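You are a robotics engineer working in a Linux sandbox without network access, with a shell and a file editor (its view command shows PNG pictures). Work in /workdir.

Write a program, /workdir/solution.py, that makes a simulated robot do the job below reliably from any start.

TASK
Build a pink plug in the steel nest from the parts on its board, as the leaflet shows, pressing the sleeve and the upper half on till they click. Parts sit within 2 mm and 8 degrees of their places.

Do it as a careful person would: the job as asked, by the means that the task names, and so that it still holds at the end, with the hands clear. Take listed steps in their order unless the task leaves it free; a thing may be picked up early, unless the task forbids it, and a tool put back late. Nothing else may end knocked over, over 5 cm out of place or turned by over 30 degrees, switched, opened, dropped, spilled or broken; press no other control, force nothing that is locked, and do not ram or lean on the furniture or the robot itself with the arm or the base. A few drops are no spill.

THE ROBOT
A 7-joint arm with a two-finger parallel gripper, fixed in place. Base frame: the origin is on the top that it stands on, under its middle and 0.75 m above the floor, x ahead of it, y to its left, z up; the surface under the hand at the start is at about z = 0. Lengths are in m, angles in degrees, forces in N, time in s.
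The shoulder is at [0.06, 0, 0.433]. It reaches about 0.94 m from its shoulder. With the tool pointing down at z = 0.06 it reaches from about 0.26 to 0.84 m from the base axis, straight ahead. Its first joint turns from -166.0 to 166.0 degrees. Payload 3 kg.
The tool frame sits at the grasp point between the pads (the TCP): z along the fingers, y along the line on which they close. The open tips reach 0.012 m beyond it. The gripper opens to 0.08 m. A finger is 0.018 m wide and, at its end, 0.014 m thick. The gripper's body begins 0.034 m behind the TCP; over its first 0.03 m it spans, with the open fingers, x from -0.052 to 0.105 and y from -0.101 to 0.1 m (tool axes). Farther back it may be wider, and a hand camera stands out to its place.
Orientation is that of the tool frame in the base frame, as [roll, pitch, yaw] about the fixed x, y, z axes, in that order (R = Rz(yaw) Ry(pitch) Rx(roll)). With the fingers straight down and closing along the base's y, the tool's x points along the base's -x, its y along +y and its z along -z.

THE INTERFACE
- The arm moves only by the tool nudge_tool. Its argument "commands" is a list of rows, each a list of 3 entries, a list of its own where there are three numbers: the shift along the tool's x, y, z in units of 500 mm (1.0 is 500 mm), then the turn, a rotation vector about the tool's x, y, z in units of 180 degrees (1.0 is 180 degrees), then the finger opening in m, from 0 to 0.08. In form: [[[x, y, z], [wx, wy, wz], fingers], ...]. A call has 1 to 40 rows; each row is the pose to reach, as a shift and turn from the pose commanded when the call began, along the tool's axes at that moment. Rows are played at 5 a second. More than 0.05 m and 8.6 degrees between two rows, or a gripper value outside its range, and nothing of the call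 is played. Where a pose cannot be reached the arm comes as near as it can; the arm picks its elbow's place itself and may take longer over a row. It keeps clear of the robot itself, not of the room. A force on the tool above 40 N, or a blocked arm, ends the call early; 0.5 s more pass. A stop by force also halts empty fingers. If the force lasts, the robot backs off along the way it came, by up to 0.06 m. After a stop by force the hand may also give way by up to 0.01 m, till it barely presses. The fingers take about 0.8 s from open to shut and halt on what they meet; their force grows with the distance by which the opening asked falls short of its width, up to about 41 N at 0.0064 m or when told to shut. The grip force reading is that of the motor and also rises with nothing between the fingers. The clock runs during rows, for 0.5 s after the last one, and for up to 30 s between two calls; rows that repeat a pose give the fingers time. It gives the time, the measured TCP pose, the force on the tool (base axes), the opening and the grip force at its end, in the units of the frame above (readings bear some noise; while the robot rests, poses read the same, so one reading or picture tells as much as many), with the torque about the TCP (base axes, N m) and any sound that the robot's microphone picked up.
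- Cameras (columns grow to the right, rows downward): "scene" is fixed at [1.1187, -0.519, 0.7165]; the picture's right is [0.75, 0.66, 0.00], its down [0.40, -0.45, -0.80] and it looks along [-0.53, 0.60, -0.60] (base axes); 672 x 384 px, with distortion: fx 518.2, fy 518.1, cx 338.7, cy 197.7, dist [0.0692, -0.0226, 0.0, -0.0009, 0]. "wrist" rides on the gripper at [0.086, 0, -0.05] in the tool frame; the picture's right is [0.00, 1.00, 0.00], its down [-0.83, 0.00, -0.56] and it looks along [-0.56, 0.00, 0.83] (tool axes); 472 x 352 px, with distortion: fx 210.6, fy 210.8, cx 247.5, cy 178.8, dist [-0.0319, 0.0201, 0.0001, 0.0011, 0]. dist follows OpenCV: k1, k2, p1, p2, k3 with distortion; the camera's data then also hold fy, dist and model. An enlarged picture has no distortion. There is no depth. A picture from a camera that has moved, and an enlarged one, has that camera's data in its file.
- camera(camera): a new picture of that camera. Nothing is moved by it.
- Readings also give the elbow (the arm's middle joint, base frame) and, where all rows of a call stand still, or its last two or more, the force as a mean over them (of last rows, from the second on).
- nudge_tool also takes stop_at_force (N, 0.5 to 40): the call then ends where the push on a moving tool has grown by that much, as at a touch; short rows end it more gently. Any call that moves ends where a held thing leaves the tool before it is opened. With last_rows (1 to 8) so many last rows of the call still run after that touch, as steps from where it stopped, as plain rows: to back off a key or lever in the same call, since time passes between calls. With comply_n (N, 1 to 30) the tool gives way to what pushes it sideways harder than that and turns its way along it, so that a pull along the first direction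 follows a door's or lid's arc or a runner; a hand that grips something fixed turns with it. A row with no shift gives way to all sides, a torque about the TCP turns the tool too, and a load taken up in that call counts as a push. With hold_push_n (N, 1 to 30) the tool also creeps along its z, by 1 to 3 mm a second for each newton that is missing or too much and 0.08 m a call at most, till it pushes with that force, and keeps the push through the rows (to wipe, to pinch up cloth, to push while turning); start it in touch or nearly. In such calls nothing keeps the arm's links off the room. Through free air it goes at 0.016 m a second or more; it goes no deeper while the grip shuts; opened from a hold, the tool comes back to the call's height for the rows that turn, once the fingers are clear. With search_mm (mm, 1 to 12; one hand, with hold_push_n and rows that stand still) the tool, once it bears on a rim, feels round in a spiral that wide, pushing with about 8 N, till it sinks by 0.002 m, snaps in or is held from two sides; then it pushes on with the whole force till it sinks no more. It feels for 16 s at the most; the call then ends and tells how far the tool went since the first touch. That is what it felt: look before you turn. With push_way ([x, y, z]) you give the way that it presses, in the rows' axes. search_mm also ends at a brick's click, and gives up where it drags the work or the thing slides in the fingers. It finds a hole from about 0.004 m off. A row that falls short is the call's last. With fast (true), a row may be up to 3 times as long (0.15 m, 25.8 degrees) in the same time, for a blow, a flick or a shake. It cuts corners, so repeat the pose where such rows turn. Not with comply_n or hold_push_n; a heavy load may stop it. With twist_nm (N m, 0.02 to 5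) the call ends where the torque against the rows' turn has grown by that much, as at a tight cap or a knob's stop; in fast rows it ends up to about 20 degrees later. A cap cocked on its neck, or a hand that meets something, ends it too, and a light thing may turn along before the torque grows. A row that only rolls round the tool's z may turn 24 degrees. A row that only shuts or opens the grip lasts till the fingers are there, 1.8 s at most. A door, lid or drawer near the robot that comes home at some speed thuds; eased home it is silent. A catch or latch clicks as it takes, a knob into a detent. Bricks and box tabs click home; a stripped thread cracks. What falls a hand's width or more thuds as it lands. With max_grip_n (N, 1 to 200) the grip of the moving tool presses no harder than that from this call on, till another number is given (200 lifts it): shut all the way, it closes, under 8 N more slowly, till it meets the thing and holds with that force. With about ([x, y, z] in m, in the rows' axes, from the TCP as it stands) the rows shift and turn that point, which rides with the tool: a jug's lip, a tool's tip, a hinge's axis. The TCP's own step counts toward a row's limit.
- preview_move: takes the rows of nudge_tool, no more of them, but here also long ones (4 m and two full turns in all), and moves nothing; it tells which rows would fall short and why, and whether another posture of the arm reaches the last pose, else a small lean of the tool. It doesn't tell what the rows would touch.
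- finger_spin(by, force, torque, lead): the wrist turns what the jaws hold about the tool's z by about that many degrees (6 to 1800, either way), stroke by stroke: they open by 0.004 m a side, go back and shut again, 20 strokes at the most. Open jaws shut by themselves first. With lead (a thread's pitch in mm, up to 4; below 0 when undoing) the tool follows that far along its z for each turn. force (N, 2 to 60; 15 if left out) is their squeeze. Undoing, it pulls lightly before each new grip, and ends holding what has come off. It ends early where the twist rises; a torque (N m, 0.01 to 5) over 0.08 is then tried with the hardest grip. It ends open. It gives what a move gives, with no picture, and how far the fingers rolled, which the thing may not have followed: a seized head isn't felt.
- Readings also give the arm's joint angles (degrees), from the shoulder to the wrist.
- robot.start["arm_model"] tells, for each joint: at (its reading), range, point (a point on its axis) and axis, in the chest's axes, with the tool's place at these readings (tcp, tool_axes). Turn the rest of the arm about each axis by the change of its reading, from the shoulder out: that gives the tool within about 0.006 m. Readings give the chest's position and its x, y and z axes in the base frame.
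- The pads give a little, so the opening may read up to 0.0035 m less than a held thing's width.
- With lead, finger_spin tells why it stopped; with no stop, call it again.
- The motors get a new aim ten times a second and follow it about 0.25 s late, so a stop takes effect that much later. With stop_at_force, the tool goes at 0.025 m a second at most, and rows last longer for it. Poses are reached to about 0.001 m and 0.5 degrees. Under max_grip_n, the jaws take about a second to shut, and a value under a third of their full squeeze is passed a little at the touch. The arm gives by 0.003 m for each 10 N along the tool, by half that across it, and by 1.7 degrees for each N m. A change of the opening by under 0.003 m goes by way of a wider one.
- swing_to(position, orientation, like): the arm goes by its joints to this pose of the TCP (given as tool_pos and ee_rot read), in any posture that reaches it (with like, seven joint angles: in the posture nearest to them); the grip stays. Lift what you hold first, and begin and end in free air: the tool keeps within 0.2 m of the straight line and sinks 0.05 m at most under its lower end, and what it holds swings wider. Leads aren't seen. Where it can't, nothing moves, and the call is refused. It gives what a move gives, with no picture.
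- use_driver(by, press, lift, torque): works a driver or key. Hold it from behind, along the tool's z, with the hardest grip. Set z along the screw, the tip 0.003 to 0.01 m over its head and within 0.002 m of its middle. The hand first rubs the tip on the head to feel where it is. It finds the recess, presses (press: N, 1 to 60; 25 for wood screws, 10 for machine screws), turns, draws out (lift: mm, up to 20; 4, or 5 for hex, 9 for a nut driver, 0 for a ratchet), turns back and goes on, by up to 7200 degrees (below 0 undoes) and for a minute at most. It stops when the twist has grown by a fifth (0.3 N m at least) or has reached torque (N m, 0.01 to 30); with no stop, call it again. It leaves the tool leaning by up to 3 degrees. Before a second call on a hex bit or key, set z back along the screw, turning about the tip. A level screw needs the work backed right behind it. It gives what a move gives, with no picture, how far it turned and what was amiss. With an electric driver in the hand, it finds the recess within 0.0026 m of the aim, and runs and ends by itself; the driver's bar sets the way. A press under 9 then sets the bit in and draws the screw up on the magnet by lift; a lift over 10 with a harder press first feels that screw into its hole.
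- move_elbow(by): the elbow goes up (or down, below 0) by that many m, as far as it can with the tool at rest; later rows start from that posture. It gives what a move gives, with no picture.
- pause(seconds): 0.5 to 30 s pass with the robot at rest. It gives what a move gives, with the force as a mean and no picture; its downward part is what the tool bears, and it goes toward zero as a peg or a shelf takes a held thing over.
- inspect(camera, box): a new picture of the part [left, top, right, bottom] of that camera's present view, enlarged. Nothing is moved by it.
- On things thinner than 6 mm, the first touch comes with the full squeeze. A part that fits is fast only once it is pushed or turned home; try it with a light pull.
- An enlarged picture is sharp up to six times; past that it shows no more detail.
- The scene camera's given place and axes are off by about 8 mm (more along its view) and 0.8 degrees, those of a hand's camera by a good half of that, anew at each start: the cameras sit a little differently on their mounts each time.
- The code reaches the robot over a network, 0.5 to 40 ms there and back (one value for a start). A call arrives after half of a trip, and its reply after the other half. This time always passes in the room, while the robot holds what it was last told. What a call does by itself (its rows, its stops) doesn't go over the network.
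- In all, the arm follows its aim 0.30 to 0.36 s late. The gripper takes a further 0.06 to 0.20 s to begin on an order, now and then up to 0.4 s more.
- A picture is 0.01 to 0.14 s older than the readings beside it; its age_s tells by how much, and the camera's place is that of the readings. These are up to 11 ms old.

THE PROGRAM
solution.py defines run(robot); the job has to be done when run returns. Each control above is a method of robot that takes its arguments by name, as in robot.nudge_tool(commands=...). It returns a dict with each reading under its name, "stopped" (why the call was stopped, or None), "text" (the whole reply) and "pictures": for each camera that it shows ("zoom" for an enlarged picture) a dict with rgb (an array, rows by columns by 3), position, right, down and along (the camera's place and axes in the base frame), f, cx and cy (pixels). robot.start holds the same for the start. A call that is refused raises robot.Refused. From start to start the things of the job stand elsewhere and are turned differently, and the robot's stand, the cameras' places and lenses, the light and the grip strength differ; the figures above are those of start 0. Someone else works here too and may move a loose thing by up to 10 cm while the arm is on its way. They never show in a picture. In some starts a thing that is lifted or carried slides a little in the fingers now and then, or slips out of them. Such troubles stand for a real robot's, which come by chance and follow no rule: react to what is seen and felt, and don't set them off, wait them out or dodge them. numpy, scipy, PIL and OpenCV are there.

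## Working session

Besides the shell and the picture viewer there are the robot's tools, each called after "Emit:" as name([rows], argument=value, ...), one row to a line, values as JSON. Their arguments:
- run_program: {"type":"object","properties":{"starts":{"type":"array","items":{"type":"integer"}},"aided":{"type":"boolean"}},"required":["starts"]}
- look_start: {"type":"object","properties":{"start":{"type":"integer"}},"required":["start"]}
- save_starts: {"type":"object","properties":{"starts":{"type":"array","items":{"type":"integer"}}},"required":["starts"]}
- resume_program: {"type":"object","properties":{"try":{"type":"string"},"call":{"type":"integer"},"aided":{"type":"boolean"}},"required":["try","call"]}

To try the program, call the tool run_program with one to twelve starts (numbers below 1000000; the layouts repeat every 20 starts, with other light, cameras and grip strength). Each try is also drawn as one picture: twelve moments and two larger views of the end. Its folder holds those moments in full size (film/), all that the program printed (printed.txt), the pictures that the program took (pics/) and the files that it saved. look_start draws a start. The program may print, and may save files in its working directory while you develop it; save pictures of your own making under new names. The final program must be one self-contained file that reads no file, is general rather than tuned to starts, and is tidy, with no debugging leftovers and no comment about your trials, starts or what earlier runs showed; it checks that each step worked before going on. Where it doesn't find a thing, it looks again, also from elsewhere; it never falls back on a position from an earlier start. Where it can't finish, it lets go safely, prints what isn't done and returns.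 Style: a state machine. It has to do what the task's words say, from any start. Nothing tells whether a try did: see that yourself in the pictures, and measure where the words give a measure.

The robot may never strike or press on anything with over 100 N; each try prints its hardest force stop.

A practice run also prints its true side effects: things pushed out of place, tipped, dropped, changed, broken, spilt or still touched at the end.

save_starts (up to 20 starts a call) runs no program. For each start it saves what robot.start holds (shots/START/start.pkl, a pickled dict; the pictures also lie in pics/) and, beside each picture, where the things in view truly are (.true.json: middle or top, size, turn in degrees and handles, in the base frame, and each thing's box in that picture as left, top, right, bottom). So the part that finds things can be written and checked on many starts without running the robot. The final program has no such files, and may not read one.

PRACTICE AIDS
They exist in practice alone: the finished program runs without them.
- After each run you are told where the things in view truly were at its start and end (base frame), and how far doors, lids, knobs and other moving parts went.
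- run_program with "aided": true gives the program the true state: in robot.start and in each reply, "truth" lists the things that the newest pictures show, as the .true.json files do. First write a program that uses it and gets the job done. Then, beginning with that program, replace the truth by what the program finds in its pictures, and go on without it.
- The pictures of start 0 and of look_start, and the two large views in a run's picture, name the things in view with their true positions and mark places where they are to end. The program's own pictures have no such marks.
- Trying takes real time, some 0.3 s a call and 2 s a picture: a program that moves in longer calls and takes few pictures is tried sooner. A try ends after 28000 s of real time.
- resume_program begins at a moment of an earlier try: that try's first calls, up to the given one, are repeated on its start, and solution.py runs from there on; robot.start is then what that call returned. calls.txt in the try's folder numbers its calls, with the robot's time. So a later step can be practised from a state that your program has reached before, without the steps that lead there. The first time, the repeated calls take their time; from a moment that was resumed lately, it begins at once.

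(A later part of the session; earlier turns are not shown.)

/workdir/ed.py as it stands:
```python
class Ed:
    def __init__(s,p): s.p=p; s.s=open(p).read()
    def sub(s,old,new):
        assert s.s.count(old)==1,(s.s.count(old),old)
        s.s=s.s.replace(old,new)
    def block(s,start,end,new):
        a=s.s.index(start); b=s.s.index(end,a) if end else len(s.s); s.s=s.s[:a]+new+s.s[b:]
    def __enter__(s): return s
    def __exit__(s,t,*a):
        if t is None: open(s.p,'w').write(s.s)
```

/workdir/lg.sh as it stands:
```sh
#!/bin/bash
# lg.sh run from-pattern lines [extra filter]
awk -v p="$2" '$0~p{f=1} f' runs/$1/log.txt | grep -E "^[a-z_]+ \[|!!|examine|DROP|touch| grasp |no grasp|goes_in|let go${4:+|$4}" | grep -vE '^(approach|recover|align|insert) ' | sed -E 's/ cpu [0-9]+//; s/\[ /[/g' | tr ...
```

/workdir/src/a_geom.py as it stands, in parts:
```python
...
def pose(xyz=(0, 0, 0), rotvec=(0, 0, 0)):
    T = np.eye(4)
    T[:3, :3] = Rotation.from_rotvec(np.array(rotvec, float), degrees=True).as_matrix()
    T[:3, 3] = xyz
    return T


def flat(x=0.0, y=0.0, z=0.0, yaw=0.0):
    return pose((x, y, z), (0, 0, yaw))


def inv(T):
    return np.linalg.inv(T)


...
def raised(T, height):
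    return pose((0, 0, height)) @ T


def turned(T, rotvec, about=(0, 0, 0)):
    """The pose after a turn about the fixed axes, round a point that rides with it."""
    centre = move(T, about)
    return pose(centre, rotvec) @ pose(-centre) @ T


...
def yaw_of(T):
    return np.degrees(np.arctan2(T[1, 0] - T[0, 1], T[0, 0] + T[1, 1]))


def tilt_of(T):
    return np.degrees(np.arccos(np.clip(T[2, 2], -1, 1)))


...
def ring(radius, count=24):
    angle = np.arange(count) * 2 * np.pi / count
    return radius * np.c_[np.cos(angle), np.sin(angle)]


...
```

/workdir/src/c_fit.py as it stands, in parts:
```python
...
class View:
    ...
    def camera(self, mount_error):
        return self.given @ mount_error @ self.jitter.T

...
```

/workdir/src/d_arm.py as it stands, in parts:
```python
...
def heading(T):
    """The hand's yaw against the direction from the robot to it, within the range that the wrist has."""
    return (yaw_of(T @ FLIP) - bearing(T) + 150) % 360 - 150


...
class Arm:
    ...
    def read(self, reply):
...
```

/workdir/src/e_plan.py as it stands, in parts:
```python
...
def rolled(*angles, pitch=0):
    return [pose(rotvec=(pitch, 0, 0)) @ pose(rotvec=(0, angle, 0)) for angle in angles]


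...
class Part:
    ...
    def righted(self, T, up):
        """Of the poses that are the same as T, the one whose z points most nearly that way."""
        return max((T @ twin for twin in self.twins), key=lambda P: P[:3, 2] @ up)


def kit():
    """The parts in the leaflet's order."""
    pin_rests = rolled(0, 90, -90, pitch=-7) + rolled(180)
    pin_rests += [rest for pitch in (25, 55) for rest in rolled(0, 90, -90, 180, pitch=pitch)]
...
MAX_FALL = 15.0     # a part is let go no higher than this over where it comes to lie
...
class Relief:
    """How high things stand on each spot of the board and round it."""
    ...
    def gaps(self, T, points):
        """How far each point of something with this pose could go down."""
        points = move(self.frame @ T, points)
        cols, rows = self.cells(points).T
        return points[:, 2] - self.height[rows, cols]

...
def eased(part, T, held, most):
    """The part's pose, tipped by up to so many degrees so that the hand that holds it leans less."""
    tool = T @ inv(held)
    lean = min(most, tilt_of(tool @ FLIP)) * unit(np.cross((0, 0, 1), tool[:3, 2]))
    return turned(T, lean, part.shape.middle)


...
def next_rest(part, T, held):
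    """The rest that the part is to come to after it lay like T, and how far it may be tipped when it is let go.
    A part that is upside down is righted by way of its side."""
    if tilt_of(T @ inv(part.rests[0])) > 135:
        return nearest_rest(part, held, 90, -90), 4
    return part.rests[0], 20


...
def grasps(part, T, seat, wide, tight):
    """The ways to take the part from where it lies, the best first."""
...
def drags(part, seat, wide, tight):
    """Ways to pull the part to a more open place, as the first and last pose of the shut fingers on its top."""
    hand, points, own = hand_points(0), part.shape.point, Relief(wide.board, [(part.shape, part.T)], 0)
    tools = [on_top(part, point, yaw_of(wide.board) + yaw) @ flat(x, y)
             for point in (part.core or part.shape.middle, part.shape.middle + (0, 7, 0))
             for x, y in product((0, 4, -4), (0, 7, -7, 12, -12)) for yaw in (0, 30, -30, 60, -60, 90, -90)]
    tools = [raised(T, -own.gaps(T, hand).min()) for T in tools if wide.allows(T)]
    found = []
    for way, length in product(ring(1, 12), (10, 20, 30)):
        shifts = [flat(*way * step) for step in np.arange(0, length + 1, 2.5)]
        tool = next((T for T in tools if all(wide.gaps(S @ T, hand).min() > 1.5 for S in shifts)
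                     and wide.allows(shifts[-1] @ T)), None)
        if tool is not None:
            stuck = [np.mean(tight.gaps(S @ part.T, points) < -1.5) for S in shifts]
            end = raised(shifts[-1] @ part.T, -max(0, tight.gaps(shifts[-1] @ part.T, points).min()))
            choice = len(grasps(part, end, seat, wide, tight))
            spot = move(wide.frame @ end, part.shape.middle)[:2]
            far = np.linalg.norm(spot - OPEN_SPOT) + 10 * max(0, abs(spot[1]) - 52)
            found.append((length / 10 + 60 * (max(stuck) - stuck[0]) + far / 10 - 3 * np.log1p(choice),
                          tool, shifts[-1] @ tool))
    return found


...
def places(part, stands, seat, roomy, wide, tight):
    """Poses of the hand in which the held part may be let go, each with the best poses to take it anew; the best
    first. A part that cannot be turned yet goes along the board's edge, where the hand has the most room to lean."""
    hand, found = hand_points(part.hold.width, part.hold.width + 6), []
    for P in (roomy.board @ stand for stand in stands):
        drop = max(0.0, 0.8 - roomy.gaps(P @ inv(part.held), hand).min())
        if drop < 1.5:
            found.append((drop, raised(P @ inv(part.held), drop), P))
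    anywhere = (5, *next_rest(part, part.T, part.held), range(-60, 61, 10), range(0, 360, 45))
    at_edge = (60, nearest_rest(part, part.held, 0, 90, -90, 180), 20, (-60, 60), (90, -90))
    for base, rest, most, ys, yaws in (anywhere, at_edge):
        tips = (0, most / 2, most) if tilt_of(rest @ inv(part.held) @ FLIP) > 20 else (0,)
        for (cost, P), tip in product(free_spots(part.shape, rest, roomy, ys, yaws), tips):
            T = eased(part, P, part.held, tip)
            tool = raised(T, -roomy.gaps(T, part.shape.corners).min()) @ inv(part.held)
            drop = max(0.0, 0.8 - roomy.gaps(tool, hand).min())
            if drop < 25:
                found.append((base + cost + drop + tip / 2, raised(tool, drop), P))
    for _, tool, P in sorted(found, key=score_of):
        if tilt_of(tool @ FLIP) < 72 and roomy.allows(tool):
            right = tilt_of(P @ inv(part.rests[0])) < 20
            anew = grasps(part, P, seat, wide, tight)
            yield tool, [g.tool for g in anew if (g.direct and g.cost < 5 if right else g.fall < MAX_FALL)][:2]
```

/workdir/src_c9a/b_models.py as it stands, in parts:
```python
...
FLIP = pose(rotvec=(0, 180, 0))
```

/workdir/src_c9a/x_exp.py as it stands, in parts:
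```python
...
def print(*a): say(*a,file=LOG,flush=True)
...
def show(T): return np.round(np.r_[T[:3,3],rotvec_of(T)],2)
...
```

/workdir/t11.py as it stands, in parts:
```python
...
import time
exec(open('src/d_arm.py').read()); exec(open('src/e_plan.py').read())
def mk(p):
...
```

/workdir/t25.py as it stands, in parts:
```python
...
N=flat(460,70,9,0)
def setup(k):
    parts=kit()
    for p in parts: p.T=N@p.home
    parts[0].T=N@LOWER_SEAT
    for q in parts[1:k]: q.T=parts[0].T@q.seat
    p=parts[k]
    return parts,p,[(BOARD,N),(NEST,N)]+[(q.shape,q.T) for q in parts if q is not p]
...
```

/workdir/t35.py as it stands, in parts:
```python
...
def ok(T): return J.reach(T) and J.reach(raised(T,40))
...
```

```bash
cd /workdir && cat > t36.py <<'E'
exec(open('t35.py').read().split("def chain")[0])
from collections import Counter
parts,p,things=setup(1); seat=parts[0].T@p.seat
R={m:Relief(N,things,m) for m in (0,.3,.5,1,3)}
T=N@pose((0,60,2.6),(-72.5,-64.1,-64.1))
rest=min((p.rests[0]@r for r in rolled(0,90,-90,180)),key=lambda r:tilt_of(T@inv(r)))
T=flat(*T[:3,3],yaw_of(T@inv(rest)))@rest; T=raised(T,-R[0].gaps(T,p.shape.point).min()); p.T=T
G=grasps(p,T,seat,R[1],R[.5])
for g in G[:6]: print(round(g.cost,1),g.hold.width,round(g.fall),show(inv(N)@g.tool@FLIP),ok(g.tool))
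g=G[0]; p.held,p.hold=inv(g.tool)@T,g.hold
for n,(tool,anew) in enumerate(places(p,[p.home],seat,R[3],R[1],R[.5])):
    print(n,show(inv(N)@tool@FLIP),show(inv(N)@tool@p.held),round(heading(tool)),ok(tool),[ok(A) for A in anew])
    if n>24: break
E
python3 t36.py
```

```text
30.8 29.0 0 [  0.2  70.   12.1 -39.   39.   83.7] True
32.5 29.0 0 [  0.2  70.   12.1 -39.   39.   83.7] True
40.5 29.0 18 [  0.2  68.4  12.5 -31.3  31.3  86. ] True
42.2 29.0 18 [  0.2  68.4  12.5 -31.3  31.3  86. ] True
42.7 29.0 18 [  0.2  65.1  12.4 -15.7 -15.7 -89. ] True
44.3 29.0 18 [  0.2  65.1  12.4 -15.7 -15.7 -89. ] True
0 [ 80.2 -28.6  28.7  25.1 -20.2  78.5] [ 80.  -20.8  17.2 -13.1  -2.6 -90.2] 76 True []
1 [-119.8    2.7   22.9   16.6  -13.4   79.6] [-120.     8.4   10.2  -20.8  -10.6  -90.1] 68 True []
2 [-10.2  67.3  15.8 -14.  -17.4 -98.4] [-10.   61.6   3.1  10.6 -20.7  87.7] -116 True []
3 [ 10.2 -67.3  15.8  16.6 -13.4  79.6] [ 10.  -61.6   3.1 -20.8 -10.6 -90.1] 80 True []
4 [-20.2  67.3  15.8 -14.  -17.4 -98.4] [-20.   61.6   3.1  10.6 -20.7  87.7] -117 True []
5 [ 20.2 -67.3  15.8  16.6 -13.4  79.6] [ 20.  -61.6   3.1 -20.8 -10.6 -90.1] 80 True []
6 [-75.  -65.3  14.9   9.6 -17.5  35.1] [ -71.1  -61.2    2.2  -26.7   -2.2 -134.4] 35 False []
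7 [-30.2  67.3  15.8 -14.  -17.4 -98.4] [-30.   61.6   3.1  10.6 -20.7  87.7] -117 True []
8 [ 30.2 -67.3  15.8  16.6 -13.4  79.6] [ 30.  -61.6   3.1 -20.8 -10.6 -90.1] 80 True []
9 [-87.3 -60.2  15.    2.1 -19.6  -9.4] [-81.6 -60.    2.3  31.  -10.  175.8] -11 False [True, True]
10 [-40.2  67.3  15.8 -14.  -17.4 -98.4] [-40.   61.6   3.1  10.6 -20.7  87.7] -118 True []
11 [ 40.2 -67.3  15.8  16.6 -13.4  79.6] [ 40.  -61.6   3.1 -20.8 -10.6 -90.1] 80 True []
12 [-97.3 -60.2  15.    2.1 -19.6  -9.4] [-91.6 -60.    2.3  31.  -10.  175.8] -11 False [True, True]
13 [-59.8 -67.3  15.8  16.6 -13.4  79.6] [-60.  -61.6   3.1 -20.8 -10.6 -90.1] 80 False []
14 [ 59.8  67.3  15.8 -14.  -17.4 -98.4] [ 60.   61.6   3.1  10.6 -20.7  87.7] -114 True []
15 [-49.8 -67.3  16.1  16.6 -13.4  79.6] [-50.  -61.6   3.4 -20.8 -10.6 -90.1] 80 False []
16 [-50.2  67.3  16.1 -14.  -17.4 -98.4] [-50.   61.6   3.4  10.6 -20.7  87.7] -118 True []
17 [ 50.2 -67.3  16.1  16.6 -13.4  79.6] [ 50.  -61.6   3.4 -20.8 -10.6 -90.1] 80 True []
18 [ 49.8  67.3  16.1 -14.  -17.4 -98.4] [ 50.   61.6   3.4  10.6 -20.7  87.7] -115 True []
19 [-69.8 -67.3  15.8  16.6 -13.4  79.6] [-70.  -61.6   3.1 -20.8 -10.6 -90.1] 80 False []
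20 [-77.3 -30.2  15.8   2.1 -19.6  -9.4] [-71.6 -30.    3.1  31.  -10.  175.8] -15 False []
21 [-77.3 -20.2  15.8   2.1 -19.6  -9.4] [-71.6 -20.    3.1  31.  -10.  175.8] -17 False []
22 [-77.3 -10.2  15.8   2.1 -19.6  -9.4] [-71.6 -10.    3.1  31.  -10.  175.8] -18 False []
23 [-77.3  49.8  15.8   2.1 -19.6  -9.4] [-71.6  50.    3.1  31.  -10.  175.8] -27 False []
24 [-77.3  59.8  15.8   2.1 -19.6  -9.4] [-71.6  60.    3.1  31.  -10.  175.8] -28 False []
25 [ 69.8  67.3  15.8 -14.  -17.4 -98.4] [ 70.   61.6   3.1  10.6 -20.7  87.7] -114 True []
```

```bash
cd /workdir && python3 - <<'E'
from ed import Ed
with Ed('src/e_plan.py') as e:
    e.sub('''            right = tilt_of(P @ inv(part.rests[0])) < 20
            anew = grasps(part, P, seat, wide, tight)
            yield tool, [g.tool for g in anew if (g.direct and g.cost < 5 if right else g.fall < MAX_FALL)][:2]
''','''            anew = grasps(part, P, seat, wide, tight)
            yield tool, [g.tool for g in anew if (g.direct and g.cost < 5 if lay_right else g.fall < MAX_FALL)][:2]
''')
    e.sub('''    for _, tool, P in sorted(found, key=score_of):
''','''    lay_right = part.off_rest(part.T) < 20
    for _, tool, P in sorted(found, key=score_of):
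''')
    e.sub('''    if tilt_of(T @ inv(part.rests[0])) > 135:
''','''    if part.off_rest(T) > 135:
''')
    e.sub('''        return max((T @ twin for twin in self.twins), key=lambda P: P[:3, 2] @ up)
''','''        return max((T @ twin for twin in self.twins), key=lambda P: P[:3, 2] @ up)

    def off_rest(self, T):
        """By how much the pose is tipped from the right way to lie."""
        return tilt_of(T @ inv(self.rests[0]))
''')
    e.sub('''    for way, length in product(ring(1, 12), (10, 20, 30)):
        shifts = [flat(*way * step) for step in np.arange(0, length + 1, 2.5)]
''','''    for way, length, turn in product(ring(1, 12), (10, 20, 30), (0,) if part.core else (0, 30, -30)):
        shifts = [flat(*way * length * s) @ turned(part.T, (0, 0, turn * s), part.shape.middle) @ inv(part.T)
                  for s in np.linspace(0, 1, length // 3 + 2)]
''')
E
timeout 550 python3 t35.py
```

```text
55
  grasp 58.4 42.7 (0, 0, 3.96) False 30 [-82.6 -10.2  13.7  -0.4 -10.   -5.1]
  place 7 tool [ 0.  62.4 18.3  7.9 -7.9 89.7] 10 part [   0.    60.    12.5 -127.3  127.3    0. ] fall 4.5 3.0
  grasp 45.8 42.7 (0, 0, 3.96) False 5 [  0.   64.4  13.9 -23.5 -23.5 -87.8]
  place 1 tool [  0.   65.8  18.5 -45.2  45.2  81.5] 58 part [  0.   60.   13.9  70.8  70.8 -68.3] fall -0.0 0.9
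  grasp 38.4 42.7 (0, 0, 3.96) False 12 [ 0.  50.6 22.3  7.9 -7.9 89.8]
  place 0 tool [-80.   -6.2  28.8  46.7  46.7 -80.9] 60 part [-80.   -1.4  17.  -15.7  15.7  89. ] fall 12.8 0.5
  grasp 0.3 27.3 (0, 4, 3.96) True 0 [-84.   -1.4  13.8  -0.   -0.   -0. ]
up
  drag [-85.   10.   20.2   0.   -0.    0. ] -> [-80.   18.7   0.    0.    0.   70. ] 4.8
  grasp 59.3 27.3 (0, 4, 3.96) False 83 [-82.3  19.5  13.7   1.7   9.9 -19.9]
  place 2 tool [-142.5  -60.    13.8    0.    10.    -0. ] 10 part [-140.  -60.    0.    0.   -0.   90.] fall 0.0 1.0
  grasp 51.3 42.7 (0, 0, 3.96) False 16 [-140.   -57.    14.3  -15.7  -15.7  -89. ]
  place 3 tool [  0.   74.1  25.5 -51.3  51.3  79. ] 66 part [  0.   60.   21.5 -66.3 -66.3 -71.1] fall 7.9 0.9
  grasp 38.3 42.7 (0, 0, 3.96) False 12 [ 0.  58.5 21.6  7.9 -7.9 89.8]
  place 0 tool [  0.  -65.6  19.8  46.7  46.7 -80.9] 60 part [   0.   -58.6   15.7  116.4 -116.4   20.5] fall 3.6 0.5
  grasp 22.0 42.7 (0, 0, 3.96) False 0 [  0.  -62.6  13.2   0.   -0.   90. ]
  place 0 tool [-119.    38.4   23.1    0.    -0.     0. ] 0 part [-115.    38.4   17.9    0.   180.     0. ] fall -0.0 0.3
41
  drag [ 79.3 -19.1  18.7   0.   -0.    0. ] -> [ 69.9   7.1   2.1 -30.5  87.   20.9] 2.7
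  grasp 57.0 9.6 (0, -10.3, 4.8) False 86 [ 78.9   2.5  13.7  -6.4  -8.4 -56.9]
  place 2 tool [-138.5  -64.7   14.3  -17.5   -0.  -179.2] 11 part [-130.   -60.     2.4   65.8   74.4  -74.4] fall 0.0 1.6
  grasp 31.4 29.0 (0, 0.2, 5.82) False 0 [-129.8  -70.    12.1   39.    39.   -83.7]
  place 0 tool [-110.2    2.7   22.9   14.   -17.4   98.4] 20 part [-110.     8.4   10.2  -20.8   10.6   90.1] fall 9.9 1.2
  grasp 20.8 29.0 (0, 0.2, 5.82) False 0 [-111.6    4.4   15.    -3.3   -3.3   90. ]
  place 0 tool [ 92.  -35.3  25.8   2.8  -0.   -0. ] 3 part [ 96.  -34.9  10.    0.   -0.   -0. ] fall 0.0 0.5
  grasp 0.2 29.0 (0, 0.2, 5.82) True 0 [ 96.  -32.7  27.9  -7.   -0.    0. ]
62
  grasp 52.2 6.4 (0, 11, 5.82) False 79 [ 9.  25.3 47.4  1.6  1.4 84.3]
  place 1 tool [15.6 66.1 14.2 -1.3 25.9  0.3] 26 part [  0.   60.    5.8 -72.5 -64.1 -64.1] fall 3.4 1.7
  grasp 30.8 29.0 (0, 0.2, 5.82) False 0 [  0.2  70.   12.1 -39.   39.   83.7]
  place 0 tool [ 80.2 -28.6  28.7  25.1 -20.2  78.5] 30 part [ 80.  -20.8  17.2 -13.1  -2.6 -90.2] fall 17.5 1.2
  grasp 22.2 5.8 (0, -10.3, 3.3) False 0 [ 75.2 -20.8  13.6   0.    7.   -0. ]
  place 84 tool [-90.  -55.2  13.6   5.5   5.5 -89.9] 7 part [-90.  -60.   -0.8  -0.  -11.  179.7] fall 0.0 10.1
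  grasp 0.2 29.0 (0, 0.2, 5.82) True 0 [-90.  -62.2  15.8   7.   -0.   -0. ]
55
  drag [102.1  -2.7  20.9   0.   -0.    0. ] -> [87.1  8.5 -1.1 -7.6  0.3 -0.1] 2.1
  grasp 21.2 29.0 (0, 0.2, 5.82) False 0 [83.2 10.1 14.6 -4.6  0.3 -0.1]
  place 0 tool [ 92.  -35.3  25.8   3.    0.    0. ] 3 part [ 96.  -34.9  10.   -0.   -0.   -0. ] fall 0.0 0.5
  grasp 0.2 29.0 (0, 0.2, 5.82) True 0 [ 96.  -32.7  27.9  -7.   -0.    0. ]
56
  grasp 55.7 6.4 (0, 11, 5.82) False 66 [  0.3  34.2  43.8 -14.7  -9.8  67.3]
  place 0 tool [ 16.7 -67.4  14.6   5.2  10.3  -1.7] 12 part [  0.  -60.    4.4  66.9  64.4 -70.3] fall 1.0 1.3
  grasp 31.4 29.0 (0, 0.2, 5.82) False 0 [  0.2 -70.   12.1  39.   39.  -83.7]
  place 0 tool [-110.2    2.7   22.9   14.   -17.4   98.4] 20 part [-110.     8.4   10.2  -20.8   10.6   90.1] fall 9.9 1.2
  grasp 20.8 29.0 (0, 0.2, 5.82) False 0 [-111.6    4.4   15.    -3.3   -3.3   90. ]
  place 0 tool [ 92.  -35.3  25.8   2.8  -0.   -0. ] 3 part [ 96.  -34.9  10.    0.   -0.   -0. ] fall 0.0 0.5
  grasp 0.2 29.0 (0, 0.2, 5.82) True 0 [ 96.  -32.7  27.9  -7.   -0.    0. ]
57
  grasp 59.1 6.4 (0, 2, 5.82) False 85 [ 76.1 -12.6  12.7   0.1  -0.   -1.2]
  place 0 tool [   2.1  -65.8   13.1   -1.3   -0.  -180. ] 1 part [  0.  -60.    2.6  65.8  74.4 -74.4] fall 0.2 1.1
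  grasp 31.4 29.0 (0, 0.2, 5.82) False 0 [  0.2 -70.   12.1  39.   39.  -83.7]
  place 0 tool [-110.2    2.7   22.9   14.   -17.4   98.4] 20 part [-110.     8.4   10.2  -20.8   10.6   90.1] fall 9.9 1.2
  grasp 20.8 29.0 (0, 0.2, 5.82) False 0 [-111.6    4.4   15.    -3.3   -3.3   90. ]
  place 0 tool [ 92.  -35.3  25.8   2.8  -0.   -0. ] 3 part [ 96.  -34.9  10.    0.   -0.   -0. ] fall 0.0 0.5
  grasp 0.2 29.0 (0, 0.2, 5.82) True 0 [ 96.  -32.7  27.9  -7.   -0.    0. ]
57b
  grasp 52.7 29.0 (0, 0.2, 5.82) False 91 [73.  53.2 11.6  0.  -0.  12.8]
  place 0 tool [  0.4 -65.5  13.8  -2.2  -0.4 -89.8] 2 part [  0.  -60.    4.2  65.8  74.4 -74.4] fall 1.8 1.1
  grasp 31.4 29.0 (0, 0.2, 5.82) False 0 [  0.2 -70.   12.1  39.   39.  -83.7]
  place 0 tool [-110.2    2.7   22.9   14.   -17.4   98.4] 20 part [-110.     8.4   10.2  -20.8   10.6   90.1] fall 9.9 1.2
  grasp 20.8 29.0 (0, 0.2, 5.82) False 0 [-111.6    4.4   15.    -3.3   -3.3   90. ]
  place 0 tool [ 92.  -35.3  25.8   2.8  -0.   -0. ] 3 part [ 96.  -34.9  10.    0.   -0.   -0. ] fall 0.0 0.5
  grasp 0.2 29.0 (0, 0.2, 5.82) True 0 [ 96.  -32.7  27.9  -7.   -0.    0. ]
```

```bash
cd /workdir && python3 - <<'E'
from ed import Ed
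with Ed('src/e_plan.py') as e:
    e.sub('''            T = eased(part, P, part.held, tip)
            tool = raised(T, -roomy.gaps(T, part.shape.corners).min()) @ inv(part.held)
            drop = max(0.0, 0.8 - roomy.gaps(tool, hand).min())
            if drop < 25:
''','''            tool = eased(part, P, part.held, tip) @ inv(part.held)
            drop = max(-roomy.gaps(tool @ part.held, part.shape.corners).min(), 0.8 - roomy.gaps(tool, hand).min())
            if drop < MAX_FALL + 5:
''')
E
timeout 550 python3 t35.py | grep -E "^[0-9u]|place" | head -24
cat > src/x_resume.py <<'E'
_run2=run
MODEL=dict(at=[-27.29,-18.5,0.28,159.09,0.14,39.41,-27.13],range=[[-164,164],[-99,99],[-164,164],[6,174],[-164,164],[-33,179],[-209,119]],point=[[0.06,0,0],[0.06,0,0],[-0.0291,0.046,0.2997],[0.0406,0.0104,0.3259],[0.3144,-0.1296,0.0816],[0.3144,-0.1296,0.0816],[0.3927,-0.1697,-0.0254]],axis=[[0,0,1],[0.4584,0.8887,0],[-0.2819,0.1454,0.9484],[0.4543,0.8908,-0.0016],[0.565,-0.2895,-0.7727],[0.456,0.89,0],[0,0,-1]],tcp=[0.3927,-0.1697,-0.1254],tool_axes=[[-1,0,0],[0,1,0],[0,0,-1]])
def run(robot):
    log(list(robot.start))
    if 'wrist' not in robot.start.get('pictures',{}): robot.start['pictures']=robot.camera(camera='wrist')['pictures']
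    robot.start.setdefault('arm_model',MODEL)
    _run2(robot)
E
./build.sh a_geom b_models c_fit d_arm e_plan f_job z_debug x_resume; sed -n 40,50p runs/046_start55/calls.txt
```

```text
55
  place 7 tool [ 0.  62.4 18.3  7.9 -7.9 89.7] 10 part [   0.    60.    12.5 -127.3  127.3    0. ] fall 4.5 3.0
  place 1 tool [  0.   65.8  18.5 -45.2  45.2  81.5] 58 part [  0.   60.   13.9  70.8  70.8 -68.3] fall -0.0 0.9
  place 0 tool [ -0.  -66.2  19.8  46.7  46.7 -80.9] 60 part [  0.  -61.4   8.  -15.7  15.7  89. ] fall 3.8 0.5
up
  place 2 tool [-142.5  -60.    13.8    0.    10.    -0. ] 10 part [-140.  -60.    0.    0.   -0.   90.] fall -0.0 1.0
  place 3 tool [  0.   74.1  25.5 -51.3  51.3  79. ] 66 part [  0.   60.   21.5 -66.3 -66.3 -71.1] fall 7.9 0.9
  place 0 tool [  0.  -65.6  19.8  46.7  46.7 -80.9] 60 part [   0.   -58.6   15.7  116.4 -116.4   20.5] fall 3.6 0.5
  place 0 tool [-119.    38.4   23.1    0.    -0.     0. ] 0 part [-115.    38.4   17.9    0.   180.     0. ] fall -0.0 0.3
41
  place 2 tool [-138.5  -64.7   14.3  -17.5   -0.  -179.2] 11 part [-130.   -60.     2.4   65.8   74.4  -74.4] fall 0.0 1.6
  place 1 tool [-10.2 -67.3  15.8  14.  -17.4  98.4] 20 part [-10.  -61.6   3.1 -20.8  10.6  90.1] fall 2.9 1.5
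  place 0 tool [ 92.  -35.3  25.8   2.8  -0.   -0. ] 3 part [ 96.  -34.9  10.    0.   -0.   -0. ] fall -0.0 0.5
62
  place 1 tool [15.6 66.1 14.2 -1.3 25.9  0.3] 26 part [  0.   60.    5.8 -72.5 -64.1 -64.1] fall 3.4 1.6
  place 0 tool [-10.2  67.3  15.8 -14.  -17.4 -98.4] 20 part [-10.   61.6   3.1  10.6 -20.7  87.7] fall 2.9 1.2
  place 0 tool [100.  -35.3  25.8   2.8  -0.   -0. ] 3 part [ 96.  -34.9  10.    0.   -0.   -0. ] fall -0.0 0.5
55
  place 0 tool [ 92.  -35.3  25.8   3.    0.    0. ] 3 part [ 96.  -34.9  10.   -0.   -0.   -0. ] fall 0.0 0.5
56
  place 0 tool [ 18.  -68.1  15.6   9.8  19.2  -1.7] 22 part [  0.  -60.    8.7  65.8  74.4 -74.4] fall 6.3 1.2
  place 1 tool [-10.2 -67.3  15.8  14.  -17.4  98.4] 20 part [-10.  -61.6   3.1 -20.8  10.6  90.1] fall 2.9 1.4
  place 0 tool [ 92.  -35.3  25.8   2.8  -0.   -0. ] 3 part [ 96.  -34.9  10.    0.   -0.   -0. ] fall -0.0 0.5
57
40 48.1 s inspect
41 48.2 s preview_move
42 50.3 s nudge_tool
43 50.3 s inspect
44 51.6 s preview_move
45 53.7 s nudge_tool
46 53.7 s inspect
47 53.8 s preview_move
48 55.9 s nudge_tool
49 55.9 s inspect
50 55.9 s preview_move
```

```bash
cd /workdir && sed -n 30,40p runs/046_start55/calls.txt
```

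```text
30 35.5 s nudge_tool
31 36.8 s nudge_tool
32 38.6 s move_elbow
33 38.6 s inspect
34 38.9 s preview_move
35 40.6 s nudge_tool
36 42.1 s nudge_tool
37 43.4 s nudge_tool
38 43.4 s preview_move
39 48.0 s nudge_tool
40 48.1 s inspect
```

Emit:
resume_program(try="046_start55", call=39)

```text
start 55: the program ran to its end; ended at 923 s after 578 calls; force stops 0; side effects: none; picture: runs/047_start55/film.png
truly, at the start (base frame, m): lower plug half middle [0.345, 0.044, 0.023], turned 0.0 degrees; terminal pin middle [0.556, 0.036, 0.024], turned 0.0 degrees; terminal pin middle [0.598, 0.036, 0.024], turned 0.0 degrees; cord sleeve middle [0.575, 0.105, 0.024], turned 0.0 degrees; upper plug half middle [0.345, 0.109, 0.023], turned 0.0 degrees; steel plug nest middle [0.46, 0.07, 0.027], turned 0.0 degrees; plug work board middle [0.46, 0.07, 0.011], turned 0.0 degrees
truly, at the end (base frame, m): lower plug half middle [0.46, 0.069, 0.035], turned 0.0 degrees; terminal pin middle [0.467, 0.092, 0.038], turned -1.0 degrees; terminal pin middle [0.454, 0.092, 0.038], turned -1.0 degrees; cord sleeve middle [0.46, 0.04, 0.039], turned 0.0 degrees; upper plug half middle [0.46, 0.069, 0.043], turned 0.0 degrees; steel plug nest middle [0.46, 0.07, 0.027], turned 0.0 degrees; plug work board middle [0.46, 0.07, 0.011], turned 0.0 degrees; yellow screwdriver middle [0.395, 0.404, 0.008], turned 4.0 degrees; socket box middle [0.642, 0.4, 0.019], turned 28.0 degrees; plug leaflet middle [0.862, 0.11, 0.133], turned 19.0 degrees; plug cover middle [0.544, 0.449, 0.004], turned 150.0 degrees; pink plug body middle [0.522, 0.472, 0.004], turned -22.0 degrees
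truly, parts that move: carton lock tab turns from 0 (shut) to 120 (open) degrees: 165 at the start, 165 to 165 on the way, 165 at the end; wide carton flap turns from 0 (shut) to 120 (open) degrees: 214 at the start, 214 to 214 on the way, 214 at the end; red wire root turns from -90 (shut) to 90 (open) degrees: -0 at the start, -0 to -0 on the way, -0 at the end; red wire turns from -90 (shut) to 90 (open) degrees: -0 at the start, -0 to -0 on the way, -0 at the end; terminal screw turns from 720 (shut) to 0 (open) degrees: 720 at the start, 720 to 720 on the way, 720 at the end; terminal screw turns from 720 (shut) to 0 (open) degrees: 720 at the start, 720 to 720 on the way, 720 at the end; white wire root turns from -90 (shut) to 90 (open) degrees: -0 at the start, -0 to -0 on the way, -0 at the end; white wire turns from -90 (shut) to 90 (open) degrees: -0 at the start, -0 to -0 on the way, -0 at the end
second pin, grasp: it has slipped out of the fingers
upper half, carry: it has slipped out of the fingers
```

```bash
cd /workdir; W=190 ./lg.sh 047_start55 '^calibrate' 150 'held|SHORT|see [0-9]+ low' | uniq | head -120
```

```text
calibrate [lower half] call 9 t 54.4 [19 -12 -10 152 -3 40 13]
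 grasp 0.6 axis [1. 0. 0.] 27.3 direct True open 37.3 [-115. -22.4 23.76 0. -0. 90. ]
 see 1 low [-109.1 -26.5 9.97 0. 0.01 5.41] 0.17
search [lower half] call 21 t 70.3 [20 32 -17 164 -31 -17 -54]
 examine [-84. -10. 3.] -> [-84.7 -10.06 8.98 -8.01 -174.08 -1.17] tilt 174 699 0.68
review [lower half] call 36 t 86.6 [21 25 1 160 9 -4 13]
grasp [lower half] call 36 t 86.6 [21 25 1 160 9 -4 13]
 grasp 56.6 axis [0. 1. 0.] 42.7 direct False open 52.7 [-89.08 -9.7 13.79 0.51 0.03 -5.29]
 see 3 low [-83.89 -10.24 8.15 -6.57 -175.96 -0.61] 0.63
carry [lower half] call 45 t 116.6 [10 31 3 163 6 -16 10]
 held 4 [-0.74 0.11 -0.72 0.55 -2.31 0.24] 0.55 bite 3.34 gap 42.6 vs seat 
set_down [lower half] call 46 t 116.6 [10 31 3 163 6 -16 10]
 let go at [ 0.36 60.07 9.25 127.01 127.48 0.13] vs seat None [-0.19 0.03 0.11] False
search [lower half] call 55 t 133.3 [39 35 -11 143 34 5 85]
 examine [0. 61. 3.] -> [ 0.08 60.83 8.27 -126.48 -126.08 1.42] tilt 178 769 0.79
review [lower half] call 70 t 148.4 [22 29 -1 144 2 7 20]
grasp [lower half] call 70 t 148.4 [22 29 -1 144 2 7 20]
 grasp 47.4 axis [0. 1. 0.] 42.7 direct False open 52.7 [ 0.15 67.56 13.36 -37.86 40.38 84.25]
 see 6 low [ -0.1 60.47 8.43 -127.51 -126.8 -1.31] 0.87
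carry [lower half] call 80 t 181.1 [41 41 -8 125 -43 55 -18]
 held 7 [0.1 0.13 -0.08 -0.56 1.37 0.43] 0.79 bite 0.27 gap 42.7 vs seat 
set_down [lower half] call 81 t 181.1 [41 41 -8 125 -43 55 -18]
 let go at [-0.18 59.87 16.06 72.14 -72.04 67.4 ] vs seat None [-0.07 -0.01 -0.03] False
search [lower half] call 89 t 200.4 [82 49 -45 136 14 31 117]
 examine [3. 54. 3.] -> [-0.34 58.02 13.86 69.89 -68.23 70.73] tilt 89 1003 0.82
review [lower half] call 104 t 215.8 [22 30 0 144 0 7 21]
grasp [lower half] call 104 t 215.8 [22 30 0 144 0 7 21]
 grasp 42.8 axis [0. 1. 0.] 42.7 direct False open 52.7 [-0.14 49.7 22.71 23.18 23.62 -86.29]
 see 9 low [-0.19 58.29 13.76 70.2 -68.34 70.76] 0.7
carry [lower half] call 114 t 248.9 [ 0 32 12 139 80 24 20]
 held 10 [0.01 0.07 -0.09 0.01 0.37 -0.17] 0.81 bite 2.49 gap 43.0 vs seat 
set_down [lower half] call 115 t 248.9 [ 0 32 12 139 80 24 20]
 let go at [-0.03 -59.94 13.92 69.43 -69.12 69.29] vs seat None [0.3 0.5 1.1] False
search [lower half] call 124 t 263.2 [-9 33 3 139 70 31 16]
 examine [ 3. -64. 3.] -> [ 0.15 -60.07 13.87 68.61 -68.85 69.75] tilt 89 929 0.8
review [lower half] call 139 t 278.2 [16 28 -4 147 17 5 -4]
grasp [lower half] call 139 t 278.2 [16 28 -4 147 17 5 -4]
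 grasp 28.5 axis [0. 1. 0.] 42.7 direct False open 52.7 [ 0.13 -70.72 19.55 39.14 38.88 -83.69]
 see 12 low [ 0.29 -59.73 14.65 69.07 -68.48 69.58] 0.79
carry [lower half] call 149 t 311.1 [-26 37 10 135 62 48 14]
 held 13 [0.11 0.04 0.09 -0.25 0.12 -0.08] 0.81 bite 3.09 gap 42.9 vs seat 
set_down [lower half] call 150 t 311.1 [-26 37 10 135 62 48 14]
 let go at [-0.4 -60.64 4.67 -7.86 -7.65 -89.8 ] vs seat None [-0.05 -0.29 0.01] False
search [lower half] call 181 t 337.1 [-63 47 41 146 -20 10 -99]
 examine [ 0. -60. 3.] -> [-0.6 -60.12 0.17 -0.14 -0.09 -89.51] tilt 0 1635 0.83
review [lower half] call 196 t 352.4 [14 28 -2 148 15 4 -1]
grasp [lower half] call 196 t 352.4 [14 28 -2 148 15 4 -1]
 grasp 7.2 axis [0. 1. 0.] 42.7 direct True open 52.7 [-0.56 -64.63 16.59 15.77 -15.59 89.48]
 see 15 low [-0.72 -60.86 -0.12 0.05 0.27 -89.25] 0.8
carry [lower half] call 207 t 388.9 [-30 35 27 145 41 8 -138]
 held 16 [-0.07 0.04 0.41 0.06 -0.27 0.09] 0.79 bite -0.61 gap 42.5 vs seat 
 held 18 [0.17 -0.19 -1.94 -0.18 -2.43 0.48] 0.71 bite -2.49 gap 42.4 vs seat [-0.23 -0.64 15.25 -0.38 -2.6 0.57]
 held 20 [-0.02 -0.01 0.01 0.09 -0.14 0.04] 0.73 bite -2.47 gap 42.4 vs seat [-0.27 -0.13 16.95 0.3 -0.19 -0.26]
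 goes_in True h 10.69 pred 8.88 8.88 [-0.16 -0.17 10.69 0.23 -0.22 -0.37] [0.5 -0.1 1.8] False
 let go at [-0.41 -1.61 32.77 0.22 -0.15 -0.39] vs seat [-0.16 -0.17 10.69 0.23 -0.22 -0.37] [0.5 -0.1 1.8] False
check [lower half] call 220 t 406.8 [ -9 35 14 133 -10 36 -165]
 see 23 low [-0.11 -1.72 21.82 -0.08 0.6 -0.64] 0.66
 see 25 low [0.24 -1.74 21.94 0.07 0.06 -0.65] 0.72
 grasp 0.2 axis [0. 1. 0.] 29.0 direct True open 39.0 [96. -34.7 26.77 0. -0. 0. ]
grasp [first pin] call 225 t 415.1 [30 41 -19 129 46 17 -30]
 grasp 0.2 axis [0. 1. 0.] 29.0 direct True open 39.0 [95.58 -34.23 26.65 -0. 0.01 0.25]
carry [first pin] call 236 t 429.8 [24 39 -14 130 36 15 -23]
 held 28 [0.22 0.01 0.01 0.41 0.29 0.23] 0.95 bite 1.23 gap 28.4 vs seat 
 see 29 low [-0.31 -1.49 22.16 0.02 0. -0.39] 0.81
 held 30 [0.04 0.04 -0.08 0.15 0.02 -0.74] 0.96 bite 1.11 gap 28.4 vs seat [-0.02 -0.59 4.94 -0.05 -0.18 -0.63]
 see 31 low [-0.28 -1.64 22.13 0.02 0. -0.24] 0.69
 held 32 [0.09 -0.03 -0.05 -0.19 0.02 -0.43] 0.96 bite 1.1 gap 28.4 vs seat [0.17 -0.24 4.83 -0.03 0.29 -0.68]
 see 33 low [-0.38 -1.44 22.08 0.02 0. -0.16] 0.73
 held 34 [0.16 -0.01 -0.05 -0.11 -0.3 0.1 ] 0.96 bite 1.08 gap 28.4 vs seat [-0.24 0.48 4.73 -0.12 -0.01 -0.19]
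 see 35 low [-0.31 -1.33 22.1 0.02 0. -0.15] 0.67
 held 36 [0.02 -0.02 -0.04 -0.12 0.12 -0.39] 0.96 bite 1.07 gap 28.4 vs seat [0.02 0.05 4.87 -0.24 0.1 -0.58]
 see 37 low [-0.28 -1.35 22.12 0.02 0. -0.1 ] 0.7
 goes_in True h 0.97 pred 1.09 1.09 [0.03 -0.32 0.97 -0.3 0.15 -0.72] [-0.65 0.18 3.07] False
 let go at [6.1 20.51 25.19 -0.28 0.15 -0.82] vs seat [0.03 -0.32 0.97 -0.3 0.15 -0.72] [-0.65 0.18 3.07] False
check [first pin] call 257 t 452.4 [26 34 -5 143 42 4 -20]
 see 38 low [-0.59 -1.9 22.07 0.01 -0.03 0.19] 0.73
 see 41 low [-0.17 -1.95 21.73 0.17 -0.08 0.16] 0.76
 grasp 1.9 axis [0. 1. 0.] 29.0 direct True open 39.0 [138. -34.7 26.77 0. -0. 0. ]
grasp [second pin] call 262 t 455.4 [22 43 -15 122 32 19 -20]
 grasp 1.9 axis [0. 1. 0.] 29.0 direct True open 39.0 [137.69 -34.3 26.52 -0. 0. 0.38]
 call 274 473.1 F [-0.28, 0.07, 0.17] z 0.0681 gap 0.0109 None stopped in row 3: the held thing left the tool; the commande
!! second pin, grasp: it has slipped out of the fingers
search [second pin] call 277 t 477.1 [15 39 -8 124 18 17 -9]
 examine [137. -44. 13.] -> [136.85 -33.93 9.73 -0.11 0.12 0.13] tilt 0 481 0.87
review [second pin] call 292 t 488.1 [21 36 -9 128 18 16 -3]
 see 46 low [-0.29 -1.77 21.85 -0.03 0.04 0.05] 0.81
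 see 47 low [-0.76 -1.79 21.95 -0.14 0.09 -0.04] 0.76
grasp [second pin] call 298 t 498.5 [17 33 0 146 22 1 -6]
 grasp 1.8 axis [0. 1. 0.] 29.0 direct True open 39.0 [136.87 -33.7 26.5 -0.11 0.05 0.13]
carry [second pin] call 309 t 518.3 [13 41 -7 124 16 17 -8]
 held 50 [0.22 -0.02 0.05 -0.33 -0.24 -0.36] 0.93 bite 1.49 gap 28.4 vs seat 
 see 51 low [-0.67 -1.84 21.98 -0.17 0.09 -0.08] 0.8
 held 52 [0.13 0.05 -0.06 0.23 -0.05 -0.09] 0.92 bite 1.49 gap 28.4 vs seat [-0.2 -0.12 6.12 0.46 -0.18 -0.09]
 see 53 low [-0.53 -1.72 21.96 -0.17 0.09 -0.03] 0.7
 held 54 [0.03 0.02 0.03 0.18 -0.03 -0.19] 0.91 bite 1.51 gap 28.4 vs seat [0.27 -0.25 6.14 0.16 -0.01 -0.32]
 see 55 low [-0.56 -1.6 21.94 -0.17 0.09 -0.01] 0.63
 held 56 [0.04 -0.01 -0.02 -0.05 0.05 -0.09] 0.9 bite 1.5 gap 28.4 vs seat [0.13 -0.32 6.34 0.12 0.03 0.07]
 see 57 low [-0.34 -1.83 21.97 -0.17 0.09 -0. ] 0.63
 goes_in True h 1.42 pred 1.53 1.51 [0.22 0.2 1.42 -0.02 0.05 -0.05] [-0.53 -0.15 2.99] False
 let go at [-6.43 20.58 25.43 -0.19 0.13 -0.05] vs seat [0.22 0.2 1.42 -0.02 0.05 -0.05] [-0.53 -0.15 2.99] False
check [second pin] call 331 t 544.6 [18 33 0 148 20 0 -4]
 see 58 low [-0.35 -1.75 22.06 -0.19 0.09 -0.17] 0.78
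 see 61 low [0.03 -1.85 21.79 0.21 -0.07 -0.07] 0.71
review [sleeve] call 333 t 544.6 [18 33 0 148 20 0 -4]
 see 63 low [-0.25 -1.67 21.94 -0.13 0.1 -0.16] 0.76
 see 64 low [-0.16 -1.82 22.05 -0.13 0.02 0.01] 0.75
 see 66 low [-0.27 -1.78 21.96 -0.15 0.12 -0.29] 0.67
 grasp 0.3 axis [0. 1. 0.] 23.0 direct True open 33.0 [115. 34.2 28.8 0. -0. 0. ]
grasp [sleeve] call 345 t 553.2 [20 40 -6 126 17 15 -1]
 grasp 0.3 axis [0. 1. 0.] 23.0 direct True open 33.0 [114.52 34.96 28.96 0. -0. 0.04]
carry [sleeve] call 355 t 567.1 [20 39 -6 126 16 15 -1]
 held 70 [0.04 0.03 0.29 1.48 -0.02 0.37] 0.93 bite -1.69 gap 22.6 vs seat 
 see 71 low [-0.57 -1.78 21.94 -0.13 0.11 -0.11] 0.79
 held 72 [0.08 0. 0.09 -0.15 0.14 -0.33] 0.92 bite -1.58 gap 22.6 vs seat [0.08 -0.07 7.14 0.23 0.24 -0.18]
 see 73 low [-0.45 -2.16 21.92 -0.13 0.11 -0.22] 0.7
 held 74 [-0.03 0.01 0.02 -0.11 0.05 -0.15] 0.95 bite -1.54 gap 22.6 vs seat [0.05 0.12 7.4 0.03 0.15 0.11]
 see 75 low [-0.14 -1.91 21.92 -0.13 0.11 -0.26] 0.67
 goes_in True h -0.2 pred 0.0 0.0 [-0.38 -0.1 -0.2 0.05 0.16 0.09] [-0.08 -0.89 3.34] True
 let go at [-0.64 -30.8 29.71 -0.08 0.27 -0.17] vs seat [-0.38 -0.1 -0.2 0.05 0.16 0.09] [-0.08 -0.89 3.34] True
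check [sleeve] call 373 t 590.0 [12 32 -2 148 17 0 -7]
```

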